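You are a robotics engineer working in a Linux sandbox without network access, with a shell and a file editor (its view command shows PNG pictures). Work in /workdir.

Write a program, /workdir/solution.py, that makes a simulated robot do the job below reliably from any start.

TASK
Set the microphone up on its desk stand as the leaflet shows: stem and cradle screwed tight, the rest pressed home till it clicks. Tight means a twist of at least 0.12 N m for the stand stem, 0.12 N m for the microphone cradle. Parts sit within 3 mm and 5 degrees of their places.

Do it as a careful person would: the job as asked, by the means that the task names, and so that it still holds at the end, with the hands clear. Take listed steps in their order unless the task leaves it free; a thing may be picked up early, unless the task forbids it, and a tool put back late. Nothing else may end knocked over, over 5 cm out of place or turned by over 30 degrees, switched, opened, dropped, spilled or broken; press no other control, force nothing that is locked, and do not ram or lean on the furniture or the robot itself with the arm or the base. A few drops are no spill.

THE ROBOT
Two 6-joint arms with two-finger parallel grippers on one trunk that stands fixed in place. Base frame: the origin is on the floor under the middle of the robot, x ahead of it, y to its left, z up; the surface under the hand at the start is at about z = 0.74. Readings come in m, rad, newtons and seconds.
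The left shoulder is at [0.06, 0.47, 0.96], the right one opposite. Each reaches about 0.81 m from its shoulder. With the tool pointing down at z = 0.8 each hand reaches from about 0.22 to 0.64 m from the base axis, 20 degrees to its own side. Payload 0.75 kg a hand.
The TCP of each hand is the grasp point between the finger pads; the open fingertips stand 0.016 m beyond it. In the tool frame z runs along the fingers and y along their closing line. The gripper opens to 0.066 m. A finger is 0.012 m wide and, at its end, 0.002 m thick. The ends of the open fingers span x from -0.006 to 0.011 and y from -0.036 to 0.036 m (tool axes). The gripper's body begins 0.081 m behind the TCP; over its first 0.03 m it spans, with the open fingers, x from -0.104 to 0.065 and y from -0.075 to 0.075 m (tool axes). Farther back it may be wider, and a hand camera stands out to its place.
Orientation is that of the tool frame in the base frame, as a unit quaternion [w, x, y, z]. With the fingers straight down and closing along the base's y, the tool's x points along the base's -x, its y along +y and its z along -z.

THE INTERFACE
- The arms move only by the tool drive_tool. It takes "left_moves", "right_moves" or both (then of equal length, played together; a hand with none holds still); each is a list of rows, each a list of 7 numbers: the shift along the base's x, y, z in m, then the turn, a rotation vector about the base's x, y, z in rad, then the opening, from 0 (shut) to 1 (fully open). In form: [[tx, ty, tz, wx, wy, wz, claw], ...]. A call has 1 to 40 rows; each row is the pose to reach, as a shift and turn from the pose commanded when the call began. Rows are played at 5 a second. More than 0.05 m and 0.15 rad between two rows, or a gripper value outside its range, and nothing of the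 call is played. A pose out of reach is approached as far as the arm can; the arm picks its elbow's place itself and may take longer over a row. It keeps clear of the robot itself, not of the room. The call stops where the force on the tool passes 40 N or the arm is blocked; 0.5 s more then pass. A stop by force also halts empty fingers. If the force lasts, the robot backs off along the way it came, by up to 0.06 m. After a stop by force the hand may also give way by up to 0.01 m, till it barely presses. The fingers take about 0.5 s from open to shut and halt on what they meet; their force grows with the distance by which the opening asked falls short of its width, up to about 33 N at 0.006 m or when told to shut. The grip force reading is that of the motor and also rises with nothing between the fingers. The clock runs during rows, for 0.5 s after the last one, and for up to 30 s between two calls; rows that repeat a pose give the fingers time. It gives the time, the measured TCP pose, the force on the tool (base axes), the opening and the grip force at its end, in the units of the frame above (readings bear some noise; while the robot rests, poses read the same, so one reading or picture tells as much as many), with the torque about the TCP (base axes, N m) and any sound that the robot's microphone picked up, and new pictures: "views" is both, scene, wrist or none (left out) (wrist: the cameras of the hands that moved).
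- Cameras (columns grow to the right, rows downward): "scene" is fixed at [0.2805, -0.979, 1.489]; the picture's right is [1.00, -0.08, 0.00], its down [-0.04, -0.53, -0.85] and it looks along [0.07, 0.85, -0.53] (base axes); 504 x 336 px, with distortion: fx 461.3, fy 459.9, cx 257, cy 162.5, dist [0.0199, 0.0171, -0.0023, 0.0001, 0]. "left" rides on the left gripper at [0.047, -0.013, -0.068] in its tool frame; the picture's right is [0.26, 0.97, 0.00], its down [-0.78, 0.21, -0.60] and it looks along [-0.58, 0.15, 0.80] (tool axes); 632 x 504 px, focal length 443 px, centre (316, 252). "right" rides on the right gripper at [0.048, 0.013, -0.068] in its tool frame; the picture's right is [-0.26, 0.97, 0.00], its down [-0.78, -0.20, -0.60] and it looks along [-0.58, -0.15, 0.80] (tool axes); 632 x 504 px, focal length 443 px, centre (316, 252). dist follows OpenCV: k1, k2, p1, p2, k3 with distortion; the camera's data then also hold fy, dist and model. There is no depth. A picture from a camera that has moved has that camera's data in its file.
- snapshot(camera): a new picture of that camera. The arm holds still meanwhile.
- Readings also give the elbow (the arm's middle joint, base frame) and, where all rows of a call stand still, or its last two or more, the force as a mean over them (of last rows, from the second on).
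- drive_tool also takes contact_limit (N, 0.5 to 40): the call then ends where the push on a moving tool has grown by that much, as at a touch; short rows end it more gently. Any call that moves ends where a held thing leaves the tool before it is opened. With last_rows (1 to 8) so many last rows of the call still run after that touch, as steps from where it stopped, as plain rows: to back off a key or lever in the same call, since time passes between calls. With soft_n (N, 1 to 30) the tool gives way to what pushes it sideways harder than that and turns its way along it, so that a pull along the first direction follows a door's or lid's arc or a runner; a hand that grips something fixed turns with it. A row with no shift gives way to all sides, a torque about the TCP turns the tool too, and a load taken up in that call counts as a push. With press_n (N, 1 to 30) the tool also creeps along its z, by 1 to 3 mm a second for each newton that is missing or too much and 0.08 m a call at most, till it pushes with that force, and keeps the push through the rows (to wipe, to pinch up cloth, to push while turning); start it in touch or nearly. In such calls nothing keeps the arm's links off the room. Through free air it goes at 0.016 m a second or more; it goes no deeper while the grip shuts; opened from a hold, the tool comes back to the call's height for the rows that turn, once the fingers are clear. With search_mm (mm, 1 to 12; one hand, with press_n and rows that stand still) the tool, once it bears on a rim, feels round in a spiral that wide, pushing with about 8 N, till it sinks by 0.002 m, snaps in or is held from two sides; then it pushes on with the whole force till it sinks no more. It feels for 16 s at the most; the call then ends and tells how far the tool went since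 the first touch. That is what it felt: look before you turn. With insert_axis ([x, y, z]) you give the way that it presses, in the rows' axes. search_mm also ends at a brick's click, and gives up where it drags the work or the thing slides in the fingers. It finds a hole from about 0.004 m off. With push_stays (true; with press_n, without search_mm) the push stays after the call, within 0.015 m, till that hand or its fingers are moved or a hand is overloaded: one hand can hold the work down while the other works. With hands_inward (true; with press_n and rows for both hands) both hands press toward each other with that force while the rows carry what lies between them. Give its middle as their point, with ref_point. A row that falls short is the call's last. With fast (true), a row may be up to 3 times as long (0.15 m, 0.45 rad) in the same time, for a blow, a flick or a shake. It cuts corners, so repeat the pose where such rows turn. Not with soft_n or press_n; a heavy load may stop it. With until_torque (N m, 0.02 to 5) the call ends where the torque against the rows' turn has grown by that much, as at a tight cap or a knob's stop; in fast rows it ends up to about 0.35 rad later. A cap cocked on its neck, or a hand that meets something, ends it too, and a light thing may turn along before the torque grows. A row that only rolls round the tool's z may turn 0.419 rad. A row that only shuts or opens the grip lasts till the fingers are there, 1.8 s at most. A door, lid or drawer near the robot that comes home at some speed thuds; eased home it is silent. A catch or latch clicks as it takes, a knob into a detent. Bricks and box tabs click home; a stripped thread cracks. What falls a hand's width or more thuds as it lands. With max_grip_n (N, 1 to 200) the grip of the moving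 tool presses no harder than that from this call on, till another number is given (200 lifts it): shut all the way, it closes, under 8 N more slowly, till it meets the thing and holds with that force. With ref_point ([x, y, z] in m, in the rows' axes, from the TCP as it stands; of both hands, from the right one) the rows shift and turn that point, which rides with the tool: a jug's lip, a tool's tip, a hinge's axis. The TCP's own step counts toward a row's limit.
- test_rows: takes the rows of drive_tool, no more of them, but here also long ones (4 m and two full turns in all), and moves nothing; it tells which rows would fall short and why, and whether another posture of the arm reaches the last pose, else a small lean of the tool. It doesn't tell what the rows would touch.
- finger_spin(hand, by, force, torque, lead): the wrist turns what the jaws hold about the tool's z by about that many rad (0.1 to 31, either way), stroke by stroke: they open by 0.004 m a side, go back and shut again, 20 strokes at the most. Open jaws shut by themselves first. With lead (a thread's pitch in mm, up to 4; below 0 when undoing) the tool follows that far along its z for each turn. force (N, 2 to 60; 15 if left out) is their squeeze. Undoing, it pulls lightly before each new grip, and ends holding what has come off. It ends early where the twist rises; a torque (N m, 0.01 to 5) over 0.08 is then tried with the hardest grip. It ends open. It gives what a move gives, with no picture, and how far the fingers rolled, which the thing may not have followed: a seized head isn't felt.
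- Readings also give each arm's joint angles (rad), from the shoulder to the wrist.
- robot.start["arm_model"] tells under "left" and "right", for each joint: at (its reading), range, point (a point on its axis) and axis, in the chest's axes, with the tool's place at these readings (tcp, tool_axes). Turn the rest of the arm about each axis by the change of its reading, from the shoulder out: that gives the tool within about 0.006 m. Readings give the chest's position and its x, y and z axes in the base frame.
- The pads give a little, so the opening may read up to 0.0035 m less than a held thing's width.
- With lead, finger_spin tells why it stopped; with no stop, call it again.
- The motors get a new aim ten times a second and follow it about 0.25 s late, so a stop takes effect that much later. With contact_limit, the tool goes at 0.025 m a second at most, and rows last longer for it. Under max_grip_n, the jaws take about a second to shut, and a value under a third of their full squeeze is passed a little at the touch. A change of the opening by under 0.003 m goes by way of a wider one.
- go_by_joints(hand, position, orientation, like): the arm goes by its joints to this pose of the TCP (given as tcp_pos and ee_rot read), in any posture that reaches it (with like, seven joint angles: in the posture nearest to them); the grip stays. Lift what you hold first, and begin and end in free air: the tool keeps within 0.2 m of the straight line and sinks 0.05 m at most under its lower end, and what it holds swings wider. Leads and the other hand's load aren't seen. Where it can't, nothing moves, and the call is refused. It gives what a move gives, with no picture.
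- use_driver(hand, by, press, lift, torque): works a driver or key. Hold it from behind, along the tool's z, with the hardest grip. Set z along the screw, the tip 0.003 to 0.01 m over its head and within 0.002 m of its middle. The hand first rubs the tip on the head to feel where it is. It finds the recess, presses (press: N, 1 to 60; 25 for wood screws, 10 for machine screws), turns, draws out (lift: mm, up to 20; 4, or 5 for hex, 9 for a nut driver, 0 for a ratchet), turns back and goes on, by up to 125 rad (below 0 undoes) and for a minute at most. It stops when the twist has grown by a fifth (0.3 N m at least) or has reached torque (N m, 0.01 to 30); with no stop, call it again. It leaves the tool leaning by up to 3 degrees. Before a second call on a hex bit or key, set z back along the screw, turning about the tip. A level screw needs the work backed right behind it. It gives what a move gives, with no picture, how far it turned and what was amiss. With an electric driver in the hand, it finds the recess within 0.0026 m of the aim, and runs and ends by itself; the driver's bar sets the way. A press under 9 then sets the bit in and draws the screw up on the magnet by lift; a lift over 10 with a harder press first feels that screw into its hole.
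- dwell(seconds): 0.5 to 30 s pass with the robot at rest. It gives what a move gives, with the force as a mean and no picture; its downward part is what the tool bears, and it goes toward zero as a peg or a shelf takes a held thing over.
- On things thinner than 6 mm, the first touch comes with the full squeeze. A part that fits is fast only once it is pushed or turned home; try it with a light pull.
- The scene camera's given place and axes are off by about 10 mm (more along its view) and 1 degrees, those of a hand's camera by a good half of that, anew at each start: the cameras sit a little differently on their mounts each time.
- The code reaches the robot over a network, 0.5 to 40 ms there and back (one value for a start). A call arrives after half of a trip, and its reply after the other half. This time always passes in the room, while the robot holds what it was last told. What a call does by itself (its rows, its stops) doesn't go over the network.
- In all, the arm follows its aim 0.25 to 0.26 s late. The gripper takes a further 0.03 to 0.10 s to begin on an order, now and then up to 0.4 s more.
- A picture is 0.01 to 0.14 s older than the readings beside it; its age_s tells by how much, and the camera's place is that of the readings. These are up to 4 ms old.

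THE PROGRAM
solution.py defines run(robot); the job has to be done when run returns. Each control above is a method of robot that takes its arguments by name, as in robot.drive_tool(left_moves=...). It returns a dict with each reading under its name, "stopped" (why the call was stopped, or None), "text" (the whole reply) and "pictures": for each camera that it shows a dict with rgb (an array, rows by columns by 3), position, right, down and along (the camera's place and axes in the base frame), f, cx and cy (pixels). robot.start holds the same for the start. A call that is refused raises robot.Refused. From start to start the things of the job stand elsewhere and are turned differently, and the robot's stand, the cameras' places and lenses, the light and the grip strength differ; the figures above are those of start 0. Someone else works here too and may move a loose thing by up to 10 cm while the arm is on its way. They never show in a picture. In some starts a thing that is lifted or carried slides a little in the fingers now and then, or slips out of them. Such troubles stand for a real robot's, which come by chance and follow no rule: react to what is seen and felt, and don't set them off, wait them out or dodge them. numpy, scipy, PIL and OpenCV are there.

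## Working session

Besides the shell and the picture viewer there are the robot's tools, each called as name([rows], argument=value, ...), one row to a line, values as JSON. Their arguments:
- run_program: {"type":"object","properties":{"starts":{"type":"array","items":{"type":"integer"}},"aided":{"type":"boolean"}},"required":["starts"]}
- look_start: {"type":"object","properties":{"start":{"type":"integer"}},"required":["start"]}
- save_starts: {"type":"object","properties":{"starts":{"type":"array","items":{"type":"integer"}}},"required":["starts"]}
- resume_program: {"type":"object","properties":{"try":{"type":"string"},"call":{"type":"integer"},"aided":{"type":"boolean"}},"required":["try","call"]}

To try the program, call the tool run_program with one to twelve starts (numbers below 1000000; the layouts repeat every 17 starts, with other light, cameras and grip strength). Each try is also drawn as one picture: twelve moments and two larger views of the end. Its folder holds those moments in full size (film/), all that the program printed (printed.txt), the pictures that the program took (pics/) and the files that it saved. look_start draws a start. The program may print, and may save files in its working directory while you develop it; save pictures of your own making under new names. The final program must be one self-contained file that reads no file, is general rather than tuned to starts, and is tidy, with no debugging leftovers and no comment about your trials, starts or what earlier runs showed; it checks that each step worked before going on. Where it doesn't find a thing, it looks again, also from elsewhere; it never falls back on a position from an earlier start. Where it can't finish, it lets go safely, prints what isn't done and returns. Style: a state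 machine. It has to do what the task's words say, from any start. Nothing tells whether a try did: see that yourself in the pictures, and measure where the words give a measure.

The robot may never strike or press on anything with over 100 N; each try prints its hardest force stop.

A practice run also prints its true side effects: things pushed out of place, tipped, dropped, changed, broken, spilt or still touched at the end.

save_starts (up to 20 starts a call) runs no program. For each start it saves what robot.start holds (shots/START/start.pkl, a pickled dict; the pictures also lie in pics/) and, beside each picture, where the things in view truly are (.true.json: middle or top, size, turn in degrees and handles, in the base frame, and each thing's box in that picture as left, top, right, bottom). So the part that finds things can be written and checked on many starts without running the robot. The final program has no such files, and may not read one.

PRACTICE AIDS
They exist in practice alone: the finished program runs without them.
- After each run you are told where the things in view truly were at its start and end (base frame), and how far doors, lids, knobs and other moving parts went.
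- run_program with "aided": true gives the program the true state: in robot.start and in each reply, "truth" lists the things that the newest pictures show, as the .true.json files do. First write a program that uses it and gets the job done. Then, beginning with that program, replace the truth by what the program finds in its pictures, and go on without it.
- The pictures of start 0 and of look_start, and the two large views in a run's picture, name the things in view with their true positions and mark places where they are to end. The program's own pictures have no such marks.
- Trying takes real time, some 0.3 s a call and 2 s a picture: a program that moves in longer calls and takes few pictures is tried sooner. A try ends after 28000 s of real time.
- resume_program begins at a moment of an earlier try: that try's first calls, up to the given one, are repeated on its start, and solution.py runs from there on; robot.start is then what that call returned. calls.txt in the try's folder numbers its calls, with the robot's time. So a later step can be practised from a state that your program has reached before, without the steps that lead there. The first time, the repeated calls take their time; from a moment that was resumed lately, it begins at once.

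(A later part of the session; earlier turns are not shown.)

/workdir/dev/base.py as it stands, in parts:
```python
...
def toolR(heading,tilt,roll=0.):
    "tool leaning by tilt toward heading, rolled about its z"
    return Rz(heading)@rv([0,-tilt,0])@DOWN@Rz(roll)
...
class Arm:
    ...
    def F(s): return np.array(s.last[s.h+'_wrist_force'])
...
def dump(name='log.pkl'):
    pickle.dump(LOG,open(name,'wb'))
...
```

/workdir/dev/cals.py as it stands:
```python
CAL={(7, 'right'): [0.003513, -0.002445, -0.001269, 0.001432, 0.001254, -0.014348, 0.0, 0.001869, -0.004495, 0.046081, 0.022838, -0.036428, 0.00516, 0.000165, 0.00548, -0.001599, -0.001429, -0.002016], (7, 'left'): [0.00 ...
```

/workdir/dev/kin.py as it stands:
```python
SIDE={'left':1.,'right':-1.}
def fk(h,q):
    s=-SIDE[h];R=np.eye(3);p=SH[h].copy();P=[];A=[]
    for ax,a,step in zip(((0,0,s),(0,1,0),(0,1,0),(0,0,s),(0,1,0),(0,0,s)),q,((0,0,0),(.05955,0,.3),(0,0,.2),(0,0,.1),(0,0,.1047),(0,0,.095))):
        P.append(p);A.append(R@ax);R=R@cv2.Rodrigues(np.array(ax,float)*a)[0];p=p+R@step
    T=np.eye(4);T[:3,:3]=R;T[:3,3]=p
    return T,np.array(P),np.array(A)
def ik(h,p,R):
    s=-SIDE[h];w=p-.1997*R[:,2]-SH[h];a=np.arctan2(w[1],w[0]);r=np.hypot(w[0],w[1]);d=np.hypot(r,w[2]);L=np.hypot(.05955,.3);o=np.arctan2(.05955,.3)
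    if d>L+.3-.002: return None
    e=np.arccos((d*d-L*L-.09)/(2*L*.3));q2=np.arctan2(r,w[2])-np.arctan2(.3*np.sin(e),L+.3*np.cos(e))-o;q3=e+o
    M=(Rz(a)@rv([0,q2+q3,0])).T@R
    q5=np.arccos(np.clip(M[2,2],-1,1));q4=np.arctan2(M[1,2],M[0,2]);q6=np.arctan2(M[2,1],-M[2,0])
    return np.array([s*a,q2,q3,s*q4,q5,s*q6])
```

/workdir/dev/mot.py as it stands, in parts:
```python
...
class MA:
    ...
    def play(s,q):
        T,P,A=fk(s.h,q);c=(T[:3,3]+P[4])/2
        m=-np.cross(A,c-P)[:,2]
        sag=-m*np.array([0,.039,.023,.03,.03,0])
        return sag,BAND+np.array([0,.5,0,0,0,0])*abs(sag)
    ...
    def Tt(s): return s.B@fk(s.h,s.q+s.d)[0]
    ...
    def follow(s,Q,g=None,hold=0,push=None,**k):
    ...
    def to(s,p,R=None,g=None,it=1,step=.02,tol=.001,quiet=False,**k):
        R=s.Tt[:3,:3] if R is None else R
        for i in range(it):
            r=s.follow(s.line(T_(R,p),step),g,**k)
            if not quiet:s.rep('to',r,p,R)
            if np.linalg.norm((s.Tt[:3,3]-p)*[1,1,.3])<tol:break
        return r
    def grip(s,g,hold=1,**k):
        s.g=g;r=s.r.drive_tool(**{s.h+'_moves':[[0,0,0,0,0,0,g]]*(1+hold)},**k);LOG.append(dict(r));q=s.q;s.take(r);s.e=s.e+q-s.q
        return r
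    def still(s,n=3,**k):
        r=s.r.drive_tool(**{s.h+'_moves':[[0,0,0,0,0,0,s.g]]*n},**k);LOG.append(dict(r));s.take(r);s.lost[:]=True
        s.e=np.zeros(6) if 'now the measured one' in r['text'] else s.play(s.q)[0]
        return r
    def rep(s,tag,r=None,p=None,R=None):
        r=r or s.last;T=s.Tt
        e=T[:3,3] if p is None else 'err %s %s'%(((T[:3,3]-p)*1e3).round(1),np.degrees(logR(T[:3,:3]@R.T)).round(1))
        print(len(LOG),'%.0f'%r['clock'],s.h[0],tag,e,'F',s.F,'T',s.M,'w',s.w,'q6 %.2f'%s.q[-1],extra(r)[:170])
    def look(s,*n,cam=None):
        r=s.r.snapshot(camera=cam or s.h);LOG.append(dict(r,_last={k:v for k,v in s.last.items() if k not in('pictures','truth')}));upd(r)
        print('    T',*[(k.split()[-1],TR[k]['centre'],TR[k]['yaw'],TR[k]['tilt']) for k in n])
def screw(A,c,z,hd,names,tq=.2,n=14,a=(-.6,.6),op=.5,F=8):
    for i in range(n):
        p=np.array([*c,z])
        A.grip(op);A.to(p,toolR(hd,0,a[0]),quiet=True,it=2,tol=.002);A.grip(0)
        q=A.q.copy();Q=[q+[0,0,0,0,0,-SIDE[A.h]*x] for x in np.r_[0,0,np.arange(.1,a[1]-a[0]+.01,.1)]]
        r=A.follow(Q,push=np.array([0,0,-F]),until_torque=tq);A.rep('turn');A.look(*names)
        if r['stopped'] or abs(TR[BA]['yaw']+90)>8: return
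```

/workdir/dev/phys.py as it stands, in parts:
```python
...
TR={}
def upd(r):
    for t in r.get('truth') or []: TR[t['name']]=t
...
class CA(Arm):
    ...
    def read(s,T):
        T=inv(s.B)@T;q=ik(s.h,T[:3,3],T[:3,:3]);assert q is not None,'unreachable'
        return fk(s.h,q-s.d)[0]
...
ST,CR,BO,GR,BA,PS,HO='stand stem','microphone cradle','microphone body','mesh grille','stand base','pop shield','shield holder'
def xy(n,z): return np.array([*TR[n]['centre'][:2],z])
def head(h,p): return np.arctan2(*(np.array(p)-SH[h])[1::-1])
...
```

```bash
cd /workdir; tail -2 runs/014_start11/calls.txt; cat > dev/p6.py <<'E'
def run(robot):
    upd(robot.start);A=MA(robot,'right',CAL[11,'right'],g=0);A.look(BA)
    A.e=A.play(A.q)[0]+np.array([0,.022,.015,0,0,0])
    b=np.array([.439,-.069,0]);hd=head('right',b)
    A.grip(.7);A.to([.44,-.07,.93],toolR(hd,0))
    p=np.array([.588,-.213,.773]);R=toolR(head('right',p),0,0.6)
    A.to(p+[0,0,.14],R,g=1);A.look(CR);p=xy(CR,.773)
    A.to(p+[0,0,.05],R);A.to(p,R,it=2);A.grip(0);A.look(CR);A.rep('grip')
    A.to(p+[0,0,.14],R);R=toolR(hd,0,-.5)
    A.to(b+[0,0,.913],R);A.to(b+[0,0,.88],R,it=3);A.look(CR,ST)
    A.to(b+[0,0,.865],R,step=.004);A.look(CR,ST)
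    screw(A,b[:2],.864,hd,(CR,ST,BA),n=30,tq=.06,F=6,op=.85,a=(-.5,.7))
    for i in range(10):
        A.rep('more',A.follow([A.q+A.e*[0,0,0,0,0,1]+[0,0,0,0,0,.015]],push=np.array([0,0,-6]),hold=2));A.look(CR,ST,BA)
    dump()
E
cat dev/base.py dev/kin.py dev/cals.py dev/phys.py dev/mot.py dev/p6.py > solution.py
```

```text
168 267.2 s drive_tool
169 267.3 s snapshot
```

resume_program(try="014_start11", call=168, aided=true)

```text
start 11: the program crashed; ended at 270 s after 3 calls; force stops 0; side effects: none; picture: runs/015_start11/film.png
truly, at the start (base frame, m): stand stem middle [0.336, -0.196, 0.78], turned 71.0 degrees; microphone cradle middle [0.588, -0.213, 0.763], turned -63.0 degrees; microphone body middle [0.444, -0.204, 0.799], turned -64.0 degrees; mesh grille middle [0.575, 0.025, 0.766], turned -119.0 degrees; pop shield middle [0.447, 0.076, 0.869], turned -7.0 degrees; shield holder middle [0.447, 0.076, 0.752], turned -7.0 degrees; new valve middle [0.45, 0.22, 0.791], turned -90.0 degrees; stand base middle [0.44, -0.078, 0.758], turned -90.0 degrees; valve holder middle [0.45, 0.22, 0.751], turned -90.0 degrees; milky valve middle [0.456, 0.369, 0.828], turned -90.0 degrees; preamp gain knob middle [0.413, 0.331, 0.764], turned to -140.0 degrees (shut -140.0, open 140.0); valve guard middle [0.456, 0.395, 0.859], turned -90.0 degrees; cassette album middle [0.435, -0.435, 0.774], turned -22.0 degrees; valve middle [0.456, 0.421, 0.828], turned -90.0 degrees
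truly, at the end (base frame, m): stand stem middle [0.439, -0.069, 0.801], turned 114.0 degrees; microphone cradle middle [0.588, -0.213, 0.763], turned -63.0 degrees; microphone body middle [0.444, -0.204, 0.799], turned -64.0 degrees; mesh grille middle [0.575, 0.025, 0.766], turned -119.0 degrees; pop shield middle [0.447, 0.076, 0.869], turned -8.0 degrees; stand base middle [0.439, -0.077, 0.758], turned -91.0 degrees; shield holder middle [0.447, 0.076, 0.752], turned -8.0 degrees; thumb nut middle [0.456, 0.327, 0.892], turned -90.0 degrees; valve guard middle [0.456, 0.395, 0.859], turned -90.0 degrees; new valve middle [0.45, 0.22, 0.791], turned -90.0 degrees; thumb nut middle [0.456, 0.463, 0.892], turned -90.0 degrees; leaflet middle [0.768, -0.063, 0.873], turned -89.0 degrees; milky valve middle [0.456, 0.369, 0.828], turned -90.0 degrees; valve holder middle [0.45, 0.22, 0.751], turned -90.0 degrees; valve middle [0.456, 0.421, 0.828], turned -90.0 degrees; preamp gain knob middle [0.413, 0.331, 0.764], turned to -140.0 degrees (shut -140.0, open 140.0)
truly, parts that move: preamp gain knob turns from -140 (shut) to 140 (open) degrees: -140 at the start, -140 to -140 on the way, -140 at the end
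    T ('base', [0.439, -0.077, 0.758], -91.0, 0)
3 270 r to err [6.8 2.5 7.4] [ 1.2 -0.4 -2. ] F [-10.3  -9.7  -2.5] T [ 0.05 -0.16 -0.03] w 0.0466 q6 0.04 
Traceback (most recent call last):
  File "solution.py", line 203, in run
    A.to(p+[0,0,.14],R,g=1);A.look(CR);p=xy(CR,.773)
    ~~~~^^^^^^^^^^^^^^^^^^^
  File "solution.py", line 172, in to
    r=s.follow(s.line(T_(R,p),step),g,**k)
               ~~~~~~^^^^^^^^^^^^^^
  File "solution.py", line 168, in line
    return [s.solve(T_(rv(w*i/n)@T0[:3,:3],T0[:3,3]+d*i/n)) for i in range(1,n+1)]
            ~~~~~~~^^^^^^^^^^^^^^^^^^^^^^^^^^^^^^^^^^^^^^^^
  File "solution.py", line 140, in solve
    T=inv(s.B)@T;q=ik(s.h,T[:3,3],T[:3,:3]);assert q is not None,'unreachable'
                                                   ^^^^^^^^^^^^^
AssertionError: unreachable
```

```bash
cd /workdir; cat $(ls -d runs/* | tail -1)/printed.txt | head -70 | cut -c1-150 | sed 's/turn \[[^]]*\]//'
```

```text
    T ('base', [0.439, -0.077, 0.758], -91.0, 0)
3 270 r to err [6.8 2.5 7.4] [ 1.2 -0.4 -2. ] F [-10.3  -9.7  -2.5] T [ 0.05 -0.16 -0.03] w 0.0466 q6 0.04 
Traceback (most recent call last):
  File "solution.py", line 203, in run
    A.to(p+[0,0,.14],R,g=1);A.look(CR);p=xy(CR,.773)
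    ~~~~^^^^^^^^^^^^^^^^^^^
  File "solution.py", line 172, in to
    r=s.follow(s.line(T_(R,p),step),g,**k)
               ~~~~~~^^^^^^^^^^^^^^
  File "solution.py", line 168, in line
    re,T0[:3,3]+d*i/n)) for i in range(1,n+1)]
            ~~~~~~~^^^^^^^^^^^^^^^^^^^^^^^^^^^^^^^^^^^^^^^^
  File "solution.py", line 140, in solve
    T=inv(s.B)@T;q=ik(s.h,T[:3,3],T[:3,:3]);assert q is not None,'unreachable'
                                                   ^^^^^^^^^^^^^
AssertionError: unreachable
```

```bash
cd /workdir; python3 - <<'E'
s=open('dev/p6.py').read()
s=s.replace("A.to(p+[0,0,.14],R,g=1);","R2=toolR(head('right',p),.15,.6);A.to(p+[0,0,.14],R2,g=1);").replace("A.to(p+[0,0,.14],R);R=","A.to(p+[0,0,.05],R);A.to(p+[-.03,0,.14],R);R=")
open('dev/p6.py','w').write(s)
E
cat dev/base.py dev/kin.py dev/cals.py dev/phys.py dev/mot.py dev/p6.py > solution.py
```

```text
(no output)
```

resume_program(try="014_start11", call=168, aided=true)

```text
start 11: the program ran to its end; ended at 589 s after 193 calls; force stops 0; side effects: mic stem is still touched; picture: runs/016_start11/film.png
truly, at the start (base frame, m): stand stem middle [0.336, -0.196, 0.78], turned 71.0 degrees; microphone cradle middle [0.588, -0.213, 0.763], turned -63.0 degrees; microphone body middle [0.444, -0.204, 0.799], turned -64.0 degrees; mesh grille middle [0.575, 0.025, 0.766], turned -119.0 degrees; pop shield middle [0.447, 0.076, 0.869], turned -7.0 degrees; shield holder middle [0.447, 0.076, 0.752], turned -7.0 degrees; new valve middle [0.45, 0.22, 0.791], turned -90.0 degrees; stand base middle [0.44, -0.078, 0.758], turned -90.0 degrees; valve holder middle [0.45, 0.22, 0.751], turned -90.0 degrees; milky valve middle [0.456, 0.369, 0.828], turned -90.0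 degrees; preamp gain knob middle [0.413, 0.331, 0.764], turned to -140.0 degrees (shut -140.0, open 140.0); valve guard middle [0.456, 0.395, 0.859], turned -90.0 degrees; cassette album middle [0.435, -0.435, 0.774], turned -22.0 degrees; valve middle [0.456, 0.421, 0.828], turned -90.0 degrees
truly, at the end (base frame, m): stand stem middle [0.442, -0.068, 0.801], turned 117.0 degrees; microphone cradle middle [0.499, -0.016, 0.762], turned 72.0 degrees; microphone body middle [0.444, -0.204, 0.799], turned -64.0 degrees; mesh grille middle [0.575, 0.025, 0.766], turned -119.0 degrees; pop shield middle [0.447, 0.076, 0.869], turned -10.0 degrees; stand base middle [0.442, -0.076, 0.758], turned -88.0 degrees; shield holder middle [0.447, 0.076, 0.752], turned -8.0 degrees; thumb nut middle [0.456, 0.327, 0.892], turned -90.0 degrees; new valve middle [0.45, 0.22, 0.791], turned -90.0 degrees; valve holder middle [0.45, 0.22, 0.751], turned -90.0 degrees; valve guard middle [0.456, 0.395, 0.859], turned -90.0 degrees; leaflet middle [0.768, -0.063, 0.873], turned -89.0 degrees; thumb nut middle [0.456, 0.463, 0.892], turned -90.0 degrees; milky valve middle [0.456, 0.369, 0.828], turned -90.0 degrees; valve middle [0.456, 0.421, 0.828], turned -90.0 degrees; preamp gain knob middle [0.413, 0.331, 0.764], turned to -140.0 degrees (shut -140.0, open 140.0)
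truly, parts that move: preamp gain knob turns from -140 (shut) to 140 (open) degrees: -140 at the start, -140 to -140 on the way, -140 at the end
 -0.11 -0.01] w 0.0 q6 0.71 
    T ('cradle', [0.499, -0.016, 0.762], 72.0, 90) ('stem', [0.442, -0.068, 0.801], 117.0, 0) ('base', [0.442, -0.076, 0.758], -88.0, 0)
174 578 r more [ 0.4345 -0.0774  0.8443] F [0.2 0.  5.5] T [-0.06  0.13 -0.01] w 0.0 q6 0.73 
    T ('cradle', [0.499, -0.016, 0.762], 72.0, 90) ('stem', [0.442, -0.068, 0.801], 117.0, 0) ('base', [0.442, -0.076, 0.758], -88.0, 0)
176 579 r more [ 0.4338 -0.0781  0.8423] F [-5.4 -5.4  7.7] T [ 0.15 -0.23 -0.05] w 0.0 q6 0.75 
    T ('cradle', [0.499, -0.016, 0.762], 72.0, 90) ('stem', [0.442, -0.068, 0.801], 117.0, 0) ('base', [0.442, -0.076, 0.758], -88.0, 0)
178 580 r more [ 0.4333 -0.0785  0.8409] F [ 1.7  3.  13.7] T [0.04 0.09 0.  ] w 0.0 q6 0.77 
    T ('cradle', [0.499, -0.016, 0.762], 72.0, 90) ('stem', [0.442, -0.068, 0.801], 117.0, 0) ('base', [0.442, -0.076, 0.758], -88.0, 0)
180 581 r more [ 0.4323 -0.0788  0.8404] F [-2.6 -2.8 10.8] T [ 0.11 -0.1   0.01] w 0.0 q6 0.78 
    T ('cradle', [0.499, -0.016, 0.762], 72.0, 90) ('stem', [0.442, -0.068, 0.801], 117.0, 0) ('base', [0.442, -0.076, 0.758], -88.0, 0)
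182 583 r more [ 0.4321 -0.0788  0.8399] F [-4.3 -4.9 10.4] T [ 0.2  -0.23 -0.02] w 0.0 q6 0.80 
    T ('cradle', [0.499, -0.016, 0.762], 72.0, 90) ('stem', [0.442, -0.068, 0.801], 117.0, 0) ('base', [0.442, -0.076, 0.758], -88.0, 0)
184 584 r more [ 0.4318 -0.0788  0.8397] F [-4.  -4.8  9.6] T [ 0.2  -0.19 -0.01] w 0.0 q6 0.82 
    T ('cradle', [0.499, -0.016, 0.762], 72.0, 90) ('stem', [0.442, -0.068, 0.801], 117.0, 0) ('base', [0.442, -0.076, 0.758], -88.0, 0)
186 585 r more [ 0.4318 -0.079   0.8393] F [-5.  -4.9  9.5] T [ 0.23 -0.19 -0.01] w 0.0 q6 0.83 
    T ('cradle', [0.499, -0.016, 0.762], 72.0, 90) ('stem', [0.442, -0.068, 0.801], 117.0, 0) ('base', [0.442, -0.076, 0.758], -88.0, 0)
188 586 r more [ 0.4307 -0.0798  0.8374] F [-7.3 -7.2  8.9] T [ 0.23 -0.26  0.02] w 0.0 q6 0.84 
    T ('cradle', [0.499, -0.016, 0.762], 72.0, 90) ('stem', [0.442, -0.068, 0.801], 117.0, 0) ('base', [0.442, -0.076, 0.758], -88.0, 0)
190 587 r more [ 0.4305 -0.0796  0.8373] F [ 0.8  1.6 10. ] T [ 0.06 -0.17  0.05] w 0.0 q6 0.87 
    T ('cradle', [0.499, -0.016, 0.762], 72.0, 90) ('stem', [0.442, -0.068, 0.801], 117.0, 0) ('base', [0.442, -0.076, 0.758], -88.0, 0)
192 589 r more [ 0.4302 -0.08    0.8369] F [ 1.2  0.9 10.3] T [ 0.08 -0.11  0.04] w 0.0 q6 0.88 
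    T ('cradle', [0.499, -0.016, 0.762], 72.0, 90) ('stem', [0.442, -0.068, 0.801], 117.0, 0) ('base', [0.442, -0.076, 0.758], -88.0, 0)
```

```bash
cd /workdir; cat $(ls -d runs/* | tail -1)/printed.txt | head -62 | cut -c1-150 | sed 's/turn \[[^]]*\]//'
```

```text
    T ('base', [0.439, -0.077, 0.758], -91.0, 0)
3 270 r to err [6.8 2.5 7.4] [ 1.2 -0.4 -2. ] F [-10.3  -9.7  -2.5] T [ 0.05 -0.16 -0.03] w 0.0466 q6 0.04 
4 273 r to err [-2.2 -1.   1.2] [-0.  -0.2 -0.2] F [-11.5  -6.   -1.9] T [ 0.05  0.12 -0.01] w 0.0659 q6 0.62 
    T ('cradle', [0.588, -0.213, 0.763], -63.0, 0)
6 275 r to err [-0.4  0.3  0. ] [ 0.3 -0.4  0.1] F [-14.7  -6.9   0.2] T [-0.04 -0.15 -0.03] w 0.0659 q6 0.61 
7 276 r to err [ 1.8 -0.1  1.1] [ 0.3 -0.1 -0.2] F [2.  1.7 2.7] T [-0.02  0.22  0.01] w 0.0659 q6 0.61 
8 277 r to err [-1.1 -0.2 -3.1] [-0.2  0.3 -0. ] F [17.6  9.  -4.4] T [0.   0.17 0.03] w 0.0659 q6 0.61 
    T ('cradle', [0.588, -0.213, 0.763], -63.0, 0)
10 278 r grip [ 0.5869 -0.2131  0.7704] F [ 8.7  3.8 -0.8] T [ 0.1  -0.08 -0.03] w 0.0422 q6 0.62 
11 279 r to err [-1.   1.6 -1.6] [-0.4  0.4 -0.2] F [ 2.3  1.1 -6. ] T [ 0.13 -0.11 -0.05] w 0.0422 q6 0.62 
12 280 r to err [0.5 0.9 2.3] [ 0.  -0.3  0.2] F [16.   8.   0.4] T [ 0.03 -0.16  0.02] w 0.0422 q6 0.63 
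13 284 r to err [-1.8  4.5  4.2] [0.2 0.5 0.3] F [ -9.4 -11.1  -3.7] T [ 0.19 -0.1  -0.02] w 0.0422 q6 -0.49 
14 285 r to err [ 1.5 -1.1 -0.1] [ 0.3 -0.1  0.1] F [1.5 1.5 2.5] T [-0.09  0.15  0.01] w 0.0422 q6 -0.49 
15 285 r to err [ 1.3 -0.4  0.2] [ 0.1 -0.1 -0. ] F [-8.2 -8.4 -0.6] T [ 0.15 -0.02  0.01] w 0.0422 q6 -0.49 
16 286 r to err [ 0.3 -1.1 -0.8] [-0.3 -0.1 -0. ] F [ 1.  -0.1  1.4] T [ 0.05 -0.02  0.02] w 0.0422 q6 -0.49 
    T ('cradle', [0.439, -0.068, 0.872], 21.0, 0) ('stem', [0.439, -0.069, 0.801], 114.0, 0)
18 288 r to err [1.5 0.6 6.2] [ 0.  -0.3 -0. ] F [ 4.3  2.9 14.3] T [-0.35  0.22  0.02] w 0.0422 q6 -0.49 
    T ('cradle', [0.44, -0.066, 0.864], 21.0, 0) ('stem', [0.439, -0.069, 0.801], 114.0, 0)
23 296 r  F [-4.3 -4.2  8.2] T [ 0.2  -0.22  0.05] w 0.0 q6 0.70 
    T ('cradle', [0.497, -0.022, 0.762], 75.0, 91) ('stem', [0.439, -0.069, 0.801], 114.0, 0) ('base', [0.439, -0.077, 0.758], -91.0, 0)
28 304 r  F [-4.3 -4.5  3.4] T [ 0.11 -0.18  0.  ] w 0.0 q6 0.70 
    T ('cradle', [0.497, -0.022, 0.762], 75.0, 91) ('stem', [0.439, -0.069, 0.801], 114.0, 0) ('base', [0.439, -0.077, 0.758], -91.0, 0)
34 314 r  F [1.4 1.5 4.6] T [-0.16  0.15 -0.01] w 0.0 q6 0.71 
    T ('cradle', [0.497, -0.022, 0.762], 75.0, 91) ('stem', [0.439, -0.069, 0.801], 114.0, 0) ('base', [0.439, -0.077, 0.758], -91.0, 0)
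39 323 r  F [4.2 5.2 5.4] T [-0.15 -0.04  0.03] w 0.0 q6 0.70 
    T ('cradle', [0.497, -0.022, 0.762], 75.0, 91) ('stem', [0.439, -0.069, 0.801], 114.0, 0) ('base', [0.439, -0.077, 0.758], -91.0, 0)
44 332 r  F [5.6 6.6 4.4] T [-0.02  0.13  0.03] w 0.0 q6 0.70 
    T ('cradle', [0.497, -0.022, 0.762], 75.0, 91) ('stem', [0.439, -0.069, 0.801], 114.0, 0) ('base', [0.439, -0.077, 0.758], -91.0, 0)
49 342 r  F [-4.6 -2.9  3. ] T [ 0.19 -0.09  0.  ] w 0.0 q6 0.70 
    T ('cradle', [0.497, -0.022, 0.762], 75.0, 91) ('stem', [0.439, -0.069, 0.801], 114.0, 0) ('base', [0.439, -0.077, 0.758], -91.0, 0)
54 351 r  F [4.4 4.5 6.5] T [-0.15  0.12  0.  ] w 0.0 q6 0.70 
    T ('cradle', [0.497, -0.022, 0.762], 75.0, 91) ('stem', [0.439, -0.069, 0.801], 114.0, 0) ('base', [0.439, -0.077, 0.758], -91.0, 0)
59 360 r  F [-0.5  0.3  7.1] T [-0.07 -0.06  0.03] w 0.0 q6 0.71 
    T ('cradle', [0.497, -0.022, 0.762], 75.0, 91) ('stem', [0.439, -0.069, 0.801], 114.0, 0) ('base', [0.439, -0.077, 0.758], -91.0, 0)
64 371 r  F [-5.3 -6.   0.9] T [ 0.09 -0.22  0.02] w 0.0 q6 0.71 
    T ('cradle', [0.497, -0.022, 0.762], 74.0, 91) ('stem', [0.439, -0.069, 0.801], 114.0, 0) ('base', [0.439, -0.077, 0.758], -91.0, 0)
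69 381 r  F [0.4 0.6 7. ] T [-0.08  0.22  0.05] w 0.0 q6 0.71 
    T ('cradle', [0.497, -0.022, 0.762], 74.0, 91) ('stem', [0.439, -0.069, 0.801], 114.0, 0) ('base', [0.439, -0.077, 0.758], -91.0, 0)
74 392 r  F [-3.1 -1.5  4.9] T [ 0.03  0.1  -0.02] w 0.0 q6 0.71 
    T ('cradle', [0.497, -0.022, 0.762], 74.0, 91) ('stem', [0.439, -0.069, 0.801], 114.0, 0) ('base', [0.439, -0.077, 0.758], -91.0, 0)
79 401 r  F [4.  5.  5.9] T [-0.14  0.2   0.04] w 0.0 q6 0.70 
    T ('cradle', [0.497, -0.022, 0.762], 74.0, 91) ('stem', [0.439, -0.069, 0.801], 114.0, 0) ('base', [0.439, -0.077, 0.758], -91.0, 0)
84 409 r  F [2.7 3.1 8.1] T [-0.18  0.07  0.05] w 0.0 q6 0.70 
    T ('cradle', [0.497, -0.022, 0.762], 74.0, 91) ('stem', [0.439, -0.069, 0.801], 114.0, 0) ('base', [0.439, -0.077, 0.758], -91.0, 0)
89 419 r  F [2.3 3.  6.8] T [-0.17  0.06  0.05] w 0.0 q6 0.70 
    T ('cradle', [0.497, -0.022, 0.762], 74.0, 91) ('stem', [0.439, -0.069, 0.801], 114.0, 0) ('base', [0.439, -0.077, 0.758], -91.0, 0)
94 429 r  F [-7.4 -7.6 -0.5] T [ 0.22 -0.06 -0.05] w 0.0 q6 0.71 
    T ('cradle', [0.497, -0.022, 0.762], 74.0, 91) ('stem', [0.439, -0.069, 0.801], 114.0, 0) ('base', [0.439, -0.077, 0.758], -91.0, 0)
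99 438 r  F [-1.5 -1.2  1.7] T [ 0.07 -0.19  0.04] w 0.0 q6 0.70 
    T ('cradle', [0.499, -0.016, 0.762], 72.0, 90) ('stem', [0.439, -0.068, 0.801], 114.0, 0) ('base', [0.439, -0.076, 0.758], -91.0, 0)
104 449 r  F [5.6 6.5 9.5] T [-0.13  0.18 -0.01] w 0.0 q6 0.71 
    T ('cradle', [0.499, -0.016, 0.762], 72.0, 90) ('stem', [0.44, -0.068, 0.801], 115.0, 0) ('base', [0.44, -0.076, 0.758], -91.0, 0)
109 458 r  F [-3.6 -3.8  4.3] T [-0.09 -0.04  0.01] w 0.0 q6 0.70 
    T ('cradle', [0.499, -0.016, 0.762], 72.0, 90) ('stem', [0.44, -0.068, 0.801], 115.0, 0) ('base', [0.44, -0.076, 0.758], -91.0, 0)
114 467 r  F [3.2 3.5 6.8] T [ 0.04 -0.14  0.04] w 0.0 q6 0.70 
    T ('cradle', [0.499, -0.016, 0.762], 72.0, 90) ('stem', [0.44, -0.068, 0.801], 115.0, 0) ('base', [0.44, -0.076, 0.758], -91.0, 0)
120 477 r  F [-8.5 -8.5 -0.1] T [ 0.04 -0.05  0.03] w 0.0 q6 0.72 
    T ('cradle', [0.499, -0.016, 0.762], 72.0, 90) ('stem', [0.44, -0.068, 0.801], 115.0, 0) ('base', [0.44, -0.076, 0.758], -91.0, 0)
125 488 r  F [6.1 7.1 4.4] T [-0.12  0.21  0.04] w 0.0 q6 0.71 
    T ('cradle', [0.499, -0.016, 0.762], 72.0, 90) ('stem', [0.44, -0.068, 0.801], 115.0, 0) ('base', [0.44, -0.076, 0.758], -91.0, 0)
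130 498 r  F [0.1 1.6 4.9] T [-0.01  0.05  0.01] w 0.0 q6 0.71 
    T ('cradle', [0.499, -0.016, 0.762], 72.0, 90) ('stem', [0.44, -0.068, 0.801], 115.0, 0) ('base', [0.44, -0.076, 0.758], -91.0, 0)
```

```bash
cd /workdir; sed -n 185,188p runs/016_start11/calls.txt; python3 - <<'E'
s=open('dev/mot.py').read()
s=s.replace("A.rep('turn');A.look(*names)","print('turn',A.F[2],A.M[2],A.w,r['stopped'] or '',end='');A.look(*names)").replace("abs(TR[BA]['yaw']+90)>8:","abs(TR[BA]['yaw']+90)>8 or A.w<.005:")
open('dev/mot.py','w').write(s)
E
cat > dev/p6.py <<'E'
def run(robot):
    upd(robot.start);A=MA(robot,'right',CAL[11,'right'],g=0);A.look(BA)
    b=np.array([.439,-.069,0]);hd=head('right',b)
    A.rep('search',A.still(3,press_n=8,search_mm=6));A.look(CR,ST,BA)
    if TR[CR]['centre'][2]>.862: return
    screw(A,b[:2],A.Tt[2,3]-.003,hd,(CR,),n=30,tq=.06,F=6,op=.85,a=(-.5,.7))
    for i in range(8):
        A.rep('more',A.follow([A.q+A.e*[0,0,0,0,0,1]+[0,0,0,0,0,.015]],push=np.array([0,0,-6]),hold=2));A.look(CR,ST,BA)
    dump()
E
cat dev/base.py dev/kin.py dev/cals.py dev/phys.py dev/mot.py dev/p6.py > solution.py
```

```text
185 286.3 s snapshot
186 287.6 s drive_tool
187 287.7 s snapshot
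188 288.9 s drive_tool
```

resume_program(try="016_start11", call=186, aided=true)

```text
start 11: the program ran to its end; ended at 321 s after 25 calls; force stops 0; side effects: mic cradle is still touched; picture: runs/017_start11/film.png
truly, at the start (base frame, m): stand stem middle [0.336, -0.196, 0.78], turned 71.0 degrees; microphone cradle middle [0.588, -0.213, 0.763], turned -63.0 degrees; microphone body middle [0.444, -0.204, 0.799], turned -64.0 degrees; mesh grille middle [0.575, 0.025, 0.766], turned -119.0 degrees; pop shield middle [0.447, 0.076, 0.869], turned -7.0 degrees; shield holder middle [0.447, 0.076, 0.752], turned -7.0 degrees; new valve middle [0.45, 0.22, 0.791], turned -90.0 degrees; stand base middle [0.44, -0.078, 0.758], turned -90.0 degrees; valve holder middle [0.45, 0.22, 0.751], turned -90.0 degrees; milky valve middle [0.456, 0.369, 0.828], turned -90.0 degrees; preamp gain knob middle [0.413, 0.331, 0.764], turned to -140.0 degrees (shut -140.0, open 140.0); valve guard middle [0.456, 0.395, 0.859], turned -90.0 degrees; cassette album middle [0.435, -0.435, 0.774], turned -22.0 degrees; valve middle [0.456, 0.421, 0.828], turned -90.0 degrees
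truly, at the end (base frame, m): stand stem middle [0.44, -0.07, 0.801], turned 113.0 degrees; microphone cradle middle [0.44, -0.07, 0.86], turned -15.0 degrees; microphone body middle [0.444, -0.204, 0.799], turned -64.0 degrees; mesh grille middle [0.575, 0.025, 0.766], turned -119.0 degrees; pop shield middle [0.447, 0.076, 0.869], turned -10.0 degrees; stand base middle [0.44, -0.078, 0.758], turned -93.0 degrees; shield holder middle [0.447, 0.076, 0.752], turned -8.0 degrees; thumb nut middle [0.456, 0.327, 0.892], turned -90.0 degrees; new valve middle [0.45, 0.22, 0.791], turned -90.0 degrees; valve holder middle [0.45, 0.22, 0.751], turned -90.0 degrees; valve guard middle [0.456, 0.395, 0.859], turned -90.0 degrees; leaflet middle [0.768, -0.063, 0.873], turned -89.0 degrees; thumb nut middle [0.456, 0.463, 0.892], turned -90.0 degrees; milky valve middle [0.456, 0.369, 0.828], turned -90.0 degrees; valve middle [0.456, 0.421, 0.828], turned -90.0 degrees; preamp gain knob middle [0.413, 0.331, 0.764], turned to -140.0 degrees (shut -140.0, open 140.0)
truly, parts that move: preamp gain knob turns from -140 (shut) to 140 (open) degrees: -140 at the start, -140 to -140 on the way, -140 at the end
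    T ('base', [0.439, -0.077, 0.758], -91.0, 0)
2 304 r search [ 0.4402 -0.0708  0.8664] F [-2.7 -2.6  7.9] T [-0.03  0.01 -0.01] w 0.0422 q6 -0.50 the right tool went since the first touch: [-0.0004, -0.0024, -0.0049]
    T ('cradle', [0.44, -0.069, 0.86], 21.0, 0) ('stem', [0.44, -0.069, 0.801], 114.0, 0) ('base', [0.439, -0.077, 0.758], -92.0, 0)
turn 1.6 -0.03 0.0422 stopped in row 8 (right hand): the torque grew by the amount asked; the commanded pose is now the measured one    T ('cradle', [0.44, -0.07, 0.86], -7.0, 0)
10 312 r more [ 0.4405 -0.0701  0.8633] F [9.  9.1 7. ] T [0.12 0.42 0.02] w 0.0422 q6 -0.01 
    T ('cradle', [0.44, -0.07, 0.86], -8.0, 0) ('stem', [0.44, -0.07, 0.801], 113.0, 0) ('base', [0.44, -0.078, 0.758], -93.0, 0)
12 314 r more [ 0.4405 -0.0701  0.8635] F [8.1 9.3 6.4] T [0.14 0.36 0.02] w 0.0422 q6 0.01 
    T ('cradle', [0.44, -0.07, 0.86], -9.0, 0) ('stem', [0.44, -0.07, 0.801], 113.0, 0) ('base', [0.44, -0.078, 0.758], -93.0, 0)
14 315 r more [ 0.4406 -0.0701  0.8635] F [ 0.  -0.2  3.2] T [ 0.29  0.15 -0.03] w 0.0422 q6 0.03 
    T ('cradle', [0.44, -0.07, 0.86], -10.0, 0) ('stem', [0.44, -0.07, 0.801], 113.0, 0) ('base', [0.44, -0.078, 0.758], -93.0, 0)
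16 316 r more [ 0.4403 -0.0702  0.8634] F [7.1 8.4 5.5] T [0.1  0.31 0.07] w 0.0422 q6 0.05 
    T ('cradle', [0.44, -0.07, 0.86], -11.0, 0) ('stem', [0.44, -0.07, 0.801], 113.0, 0) ('base', [0.44, -0.078, 0.758], -93.0, 0)
18 317 r more [ 0.4405 -0.0702  0.8632] F [7.3 8.9 5.2] T [0.11 0.29 0.04] w 0.0422 q6 0.07 
    T ('cradle', [0.44, -0.07, 0.86], -12.0, 0) ('stem', [0.44, -0.07, 0.801], 113.0, 0) ('base', [0.44, -0.078, 0.758], -93.0, 0)
20 318 r more [ 0.4403 -0.0702  0.8632] F [9.5 8.6 6.2] T [ 0.09  0.37 -0.01] w 0.0422 q6 0.09 
    T ('cradle', [0.44, -0.07, 0.86], -13.0, 0) ('stem', [0.44, -0.07, 0.801], 113.0, 0) ('base', [0.44, -0.078, 0.758], -93.0, 0)
22 320 r more [ 0.4405 -0.0703  0.8633] F [-0.3 -0.2  1.5] T [0.27 0.17 0.04] w 0.0422 q6 0.10 
    T ('cradle', [0.44, -0.07, 0.86], -14.0, 0) ('stem', [0.44, -0.07, 0.801], 113.0, 0) ('base', [0.44, -0.078, 0.758], -93.0, 0)
24 321 r more [ 0.4405 -0.0704  0.8632] F [0.4 1.  2.3] T [ 0.27  0.15 -0.02] w 0.0422 q6 0.12 
    T ('cradle', [0.44, -0.07, 0.86], -15.0, 0) ('stem', [0.44, -0.07, 0.801], 113.0, 0) ('base', [0.44, -0.078, 0.758], -93.0, 0)
```

```bash
cd /workdir; cat $(ls -d runs/* | tail -1)/printed.txt | head -32 | cut -c1-250 | sed 's/turn \[[^]]*\]//'
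```

```text
    T ('base', [0.439, -0.077, 0.758], -91.0, 0)
2 304 r search [ 0.4402 -0.0708  0.8664] F [-2.7 -2.6  7.9] T [-0.03  0.01 -0.01] w 0.0422 q6 -0.50 the right tool went since the first touch: [-0.0004, -0.0024, -0.0049]
    T ('cradle', [0.44, -0.069, 0.86], 21.0, 0) ('stem', [0.44, -0.069, 0.801], 114.0, 0) ('base', [0.439, -0.077, 0.758], -92.0, 0)
turn 1.6 -0.03 0.0422 stopped in row 8 (right hand): the torque grew by the amount asked; the commanded pose is now the measured one    T ('cradle', [0.44, -0.07, 0.86], -7.0, 0)
10 312 r more [ 0.4405 -0.0701  0.8633] F [9.  9.1 7. ] T [0.12 0.42 0.02] w 0.0422 q6 -0.01 
    T ('cradle', [0.44, -0.07, 0.86], -8.0, 0) ('stem', [0.44, -0.07, 0.801], 113.0, 0) ('base', [0.44, -0.078, 0.758], -93.0, 0)
12 314 r more [ 0.4405 -0.0701  0.8635] F [8.1 9.3 6.4] T [0.14 0.36 0.02] w 0.0422 q6 0.01 
    T ('cradle', [0.44, -0.07, 0.86], -9.0, 0) ('stem', [0.44, -0.07, 0.801], 113.0, 0) ('base', [0.44, -0.078, 0.758], -93.0, 0)
14 315 r more [ 0.4406 -0.0701  0.8635] F [ 0.  -0.2  3.2] T [ 0.29  0.15 -0.03] w 0.0422 q6 0.03 
    T ('cradle', [0.44, -0.07, 0.86], -10.0, 0) ('stem', [0.44, -0.07, 0.801], 113.0, 0) ('base', [0.44, -0.078, 0.758], -93.0, 0)
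16 316 r more [ 0.4403 -0.0702  0.8634] F [7.1 8.4 5.5] T [0.1  0.31 0.07] w 0.0422 q6 0.05 
    T ('cradle', [0.44, -0.07, 0.86], -11.0, 0) ('stem', [0.44, -0.07, 0.801], 113.0, 0) ('base', [0.44, -0.078, 0.758], -93.0, 0)
18 317 r more [ 0.4405 -0.0702  0.8632] F [7.3 8.9 5.2] T [0.11 0.29 0.04] w 0.0422 q6 0.07 
    T ('cradle', [0.44, -0.07, 0.86], -12.0, 0) ('stem', [0.44, -0.07, 0.801], 113.0, 0) ('base', [0.44, -0.078, 0.758], -93.0, 0)
20 318 r more [ 0.4403 -0.0702  0.8632] F [9.5 8.6 6.2] T [ 0.09  0.37 -0.01] w 0.0422 q6 0.09 
    T ('cradle', [0.44, -0.07, 0.86], -13.0, 0) ('stem', [0.44, -0.07, 0.801], 113.0, 0) ('base', [0.44, -0.078, 0.758], -93.0, 0)
22 320 r more [ 0.4405 -0.0703  0.8633] F [-0.3 -0.2  1.5] T [0.27 0.17 0.04] w 0.0422 q6 0.10 
    T ('cradle', [0.44, -0.07, 0.86], -14.0, 0) ('stem', [0.44, -0.07, 0.801], 113.0, 0) ('base', [0.44, -0.078, 0.758], -93.0, 0)
24 321 r more [ 0.4405 -0.0704  0.8632] F [0.4 1.  2.3] T [ 0.27  0.15 -0.02] w 0.0422 q6 0.12 
    T ('cradle', [0.44, -0.07, 0.86], -15.0, 0) ('stem', [0.44, -0.07, 0.801], 113.0, 0) ('base', [0.44, -0.078, 0.758], -93.0, 0)
```

```bash
cd /workdir; cat > dev/p6.py <<'E'
def run(robot):
    upd(robot.start);A=MA(robot,'right',CAL[11,'right'],g=0);A.look(BA)
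    b=np.array([.440,-.070,0]);hd=head('right',b);A.e=A.play(A.q)[0]+np.array([0,.022,.015,0,0,0])
    screw(A,b[:2],.864,hd,(CR,),n=30,tq=.12,F=6,op=.85,a=(-.5,.7))
    for i in range(7):
        A.rep('more',A.follow([A.q+A.e*[0,0,0,0,0,1]+[0,0,0,0,0,.015]],push=np.array([0,0,-6]),hold=2));A.look(CR,ST,BA)
    dump()
E
cat dev/base.py dev/kin.py dev/cals.py dev/phys.py dev/mot.py dev/p6.py > solution.py; tail -2 runs/017_start11/calls.txt
```

```text
210 320.7 s drive_tool
211 320.8 s snapshot
```

resume_program(try="017_start11", call=210, aided=true)

```text
start 11: the program ran to its end; ended at 336 s after 20 calls; force stops 0; side effects: mic cradle is still touched; picture: runs/018_start11/film.png
truly, at the start (base frame, m): stand stem middle [0.336, -0.196, 0.78], turned 71.0 degrees; microphone cradle middle [0.588, -0.213, 0.763], turned -63.0 degrees; microphone body middle [0.444, -0.204, 0.799], turned -64.0 degrees; mesh grille middle [0.575, 0.025, 0.766], turned -119.0 degrees; pop shield middle [0.447, 0.076, 0.869], turned -7.0 degrees; shield holder middle [0.447, 0.076, 0.752], turned -7.0 degrees; new valve middle [0.45, 0.22, 0.791], turned -90.0 degrees; stand base middle [0.44, -0.078, 0.758], turned -90.0 degrees; valve holder middle [0.45, 0.22, 0.751], turned -90.0 degrees; milky valve middle [0.456, 0.369, 0.828], turned -90.0 degrees; preamp gain knob middle [0.413, 0.331, 0.764], turned to -140.0 degrees (shut -140.0, open 140.0); valve guard middle [0.456, 0.395, 0.859], turned -90.0 degrees; cassette album middle [0.435, -0.435, 0.774], turned -22.0 degrees; valve middle [0.456, 0.421, 0.828], turned -90.0 degrees
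truly, at the end (base frame, m): stand stem middle [0.44, -0.07, 0.801], turned 113.0 degrees; microphone cradle middle [0.44, -0.07, 0.859], turned -52.0 degrees; microphone body middle [0.444, -0.204, 0.799], turned -64.0 degrees; mesh grille middle [0.575, 0.025, 0.766], turned -119.0 degrees; pop shield middle [0.447, 0.076, 0.869], turned -10.0 degrees; stand base middle [0.44, -0.078, 0.758], turned -93.0 degrees; shield holder middle [0.447, 0.076, 0.752], turned -8.0 degrees; thumb nut middle [0.456, 0.327, 0.892], turned -90.0 degrees; new valve middle [0.45, 0.22, 0.791], turned -90.0 degrees; valve holder middle [0.45, 0.22, 0.751], turned -90.0 degrees; valve guard middle [0.456, 0.395, 0.859], turned -90.0 degrees; leaflet middle [0.768, -0.063, 0.873], turned -89.0 degrees; thumb nut middle [0.456, 0.463, 0.892], turned -90.0 degrees; milky valve middle [0.456, 0.369, 0.828], turned -90.0 degrees; valve middle [0.456, 0.421, 0.828], turned -90.0 degrees; preamp gain knob middle [0.413, 0.331, 0.764], turned to -140.0 degrees (shut -140.0, open 140.0)
truly, parts that move: preamp gain knob turns from -140 (shut) to 140 (open) degrees: -140 at the start, -140 to -140 on the way, -140 at the end
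    T ('base', [0.44, -0.078, 0.758], -93.0, 0)
turn 0.1 -0.03 0.0426 stopped in row 9 (right hand): the torque grew by the amount asked; the commanded pose is now the measured one    T ('cradle', [0.44, -0.07, 0.859], -45.0, 0)
7 328 r more [ 0.441  -0.0696  0.8663] F [8.6 8.3 4.5] T [0.13 0.4  0.01] w 0.0426 q6 0.05 
    T ('cradle', [0.44, -0.07, 0.859], -46.0, 0) ('stem', [0.44, -0.07, 0.801], 113.0, 0) ('base', [0.44, -0.078, 0.758], -93.0, 0)
9 330 r more [ 0.441  -0.0696  0.8663] F [8.1 9.4 5. ] T [0.13 0.35 0.05] w 0.0426 q6 0.06 
    T ('cradle', [0.44, -0.07, 0.859], -46.0, 0) ('stem', [0.44, -0.07, 0.801], 113.0, 0) ('base', [0.44, -0.078, 0.758], -93.0, 0)
11 331 r more [ 0.4413 -0.0695  0.8664] F [8.6 8.8 5.5] T [0.08 0.33 0.07] w 0.0426 q6 0.08 
    T ('cradle', [0.44, -0.07, 0.859], -48.0, 0) ('stem', [0.44, -0.07, 0.801], 113.0, 0) ('base', [0.44, -0.078, 0.758], -93.0, 0)
13 332 r more [ 0.4413 -0.0695  0.8664] F [7.5 7.4 4.9] T [0.13 0.29 0.02] w 0.0426 q6 0.09 
    T ('cradle', [0.44, -0.07, 0.859], -48.0, 0) ('stem', [0.44, -0.07, 0.801], 113.0, 0) ('base', [0.44, -0.078, 0.758], -93.0, 0)
15 333 r more [ 0.441  -0.0696  0.8662] F [2.3 1.9 2.8] T [0.18 0.17 0.04] w 0.0426 q6 0.12 
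    T ('cradle', [0.44, -0.07, 0.859], -50.0, 0) ('stem', [0.44, -0.07, 0.801], 113.0, 0) ('base', [0.44, -0.078, 0.758], -93.0, 0)
17 334 r more [ 0.441  -0.0695  0.8663] F [8.1 8.7 4.4] T [0.07 0.34 0.01] w 0.0426 q6 0.13 
    T ('cradle', [0.44, -0.07, 0.859], -50.0, 0) ('stem', [0.44, -0.07, 0.801], 113.0, 0) ('base', [0.44, -0.078, 0.758], -93.0, 0)
19 336 r more [ 0.4409 -0.0696  0.8661] F [8.5 8.4 5.8] T [0.09 0.35 0.02] w 0.0426 q6 0.15 
    T ('cradle', [0.44, -0.07, 0.859], -52.0, 0) ('stem', [0.44, -0.07, 0.801], 113.0, 0) ('base', [0.44, -0.078, 0.758], -93.0, 0)
```

```bash
cd /workdir; grep ^turn $(ls -d runs/* | tail -1)/printed.txt | cut -c1-190 
```

```text
turn 0.1 -0.03 0.0426 stopped in row 9 (right hand): the torque grew by the amount asked; the commanded pose is now the measured one    T ('cradle', [0.44, -0.07, 0.859], -45.0, 0)
```

```bash
cd /workdir; ls runs/018_start11/film; python3 - <<'E'
import cv2
a=cv2.imread('/workdir/runs/018_start11/film.png');cv2.imwrite('/workdir/m1.png',a[600:])
E
```

```text
00_286s.png
01_286s.png
02_304s.png
03_304s.png
04_304s.png
05_304s.png
06_321s.png
07_321s.png
08_321s.png
09_321s.png
10_336s.png
11_336s.png
```

View /workdir/m1.png

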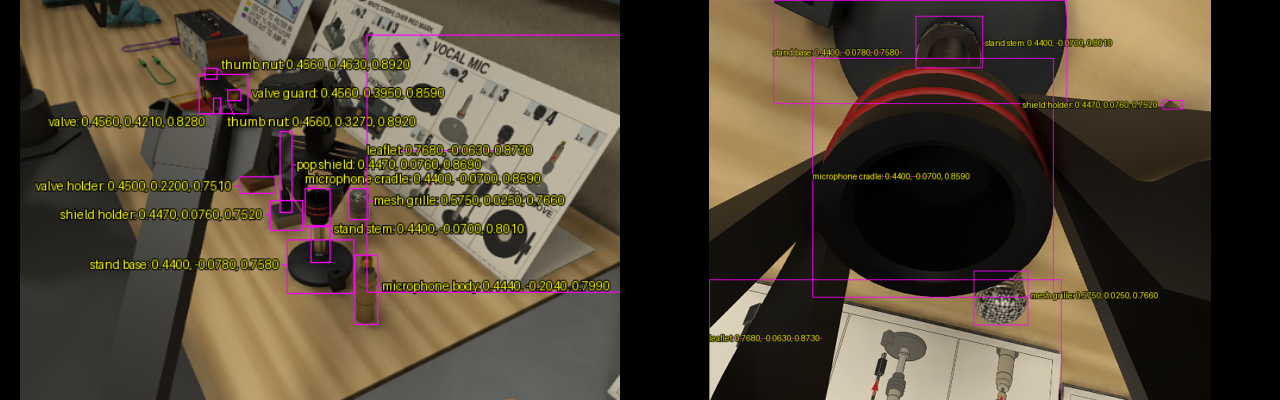

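```bash
cd /workdir; cat > dev/p6.py <<'E'
def run(robot):
    upd(robot.start);A=MA(robot,'right',CAL[11,'right'],g=0);A.look(BA)
    b=np.array([.440,-.070,0]);hd=head('right',b);A.e=A.play(A.q)[0]+np.array([0,.022,.015,0,0,0])
    def more():
        A.rep('more',A.follow([A.q+A.e*[0,0,0,0,0,1]+[0,0,0,0,0,.02]],push=np.array([0,0,-6]),hold=2));A.look(CR,ST,BA)
    for k in range(8):
        screw(A,b[:2],.864,hd,(CR,),n=30,tq=.15,F=6,op=.85,a=(0.1,2.1))
        more();more()
        if A.M[2]>.13:break
    for i in range(5): more()
    dump()
E
cat dev/base.py dev/kin.py dev/cals.py dev/phys.py dev/mot.py dev/p6.py > solution.py; tail -2 runs/018_start11/calls.txt
```

```text
229 335.6 s drive_tool
230 335.6 s snapshot
```

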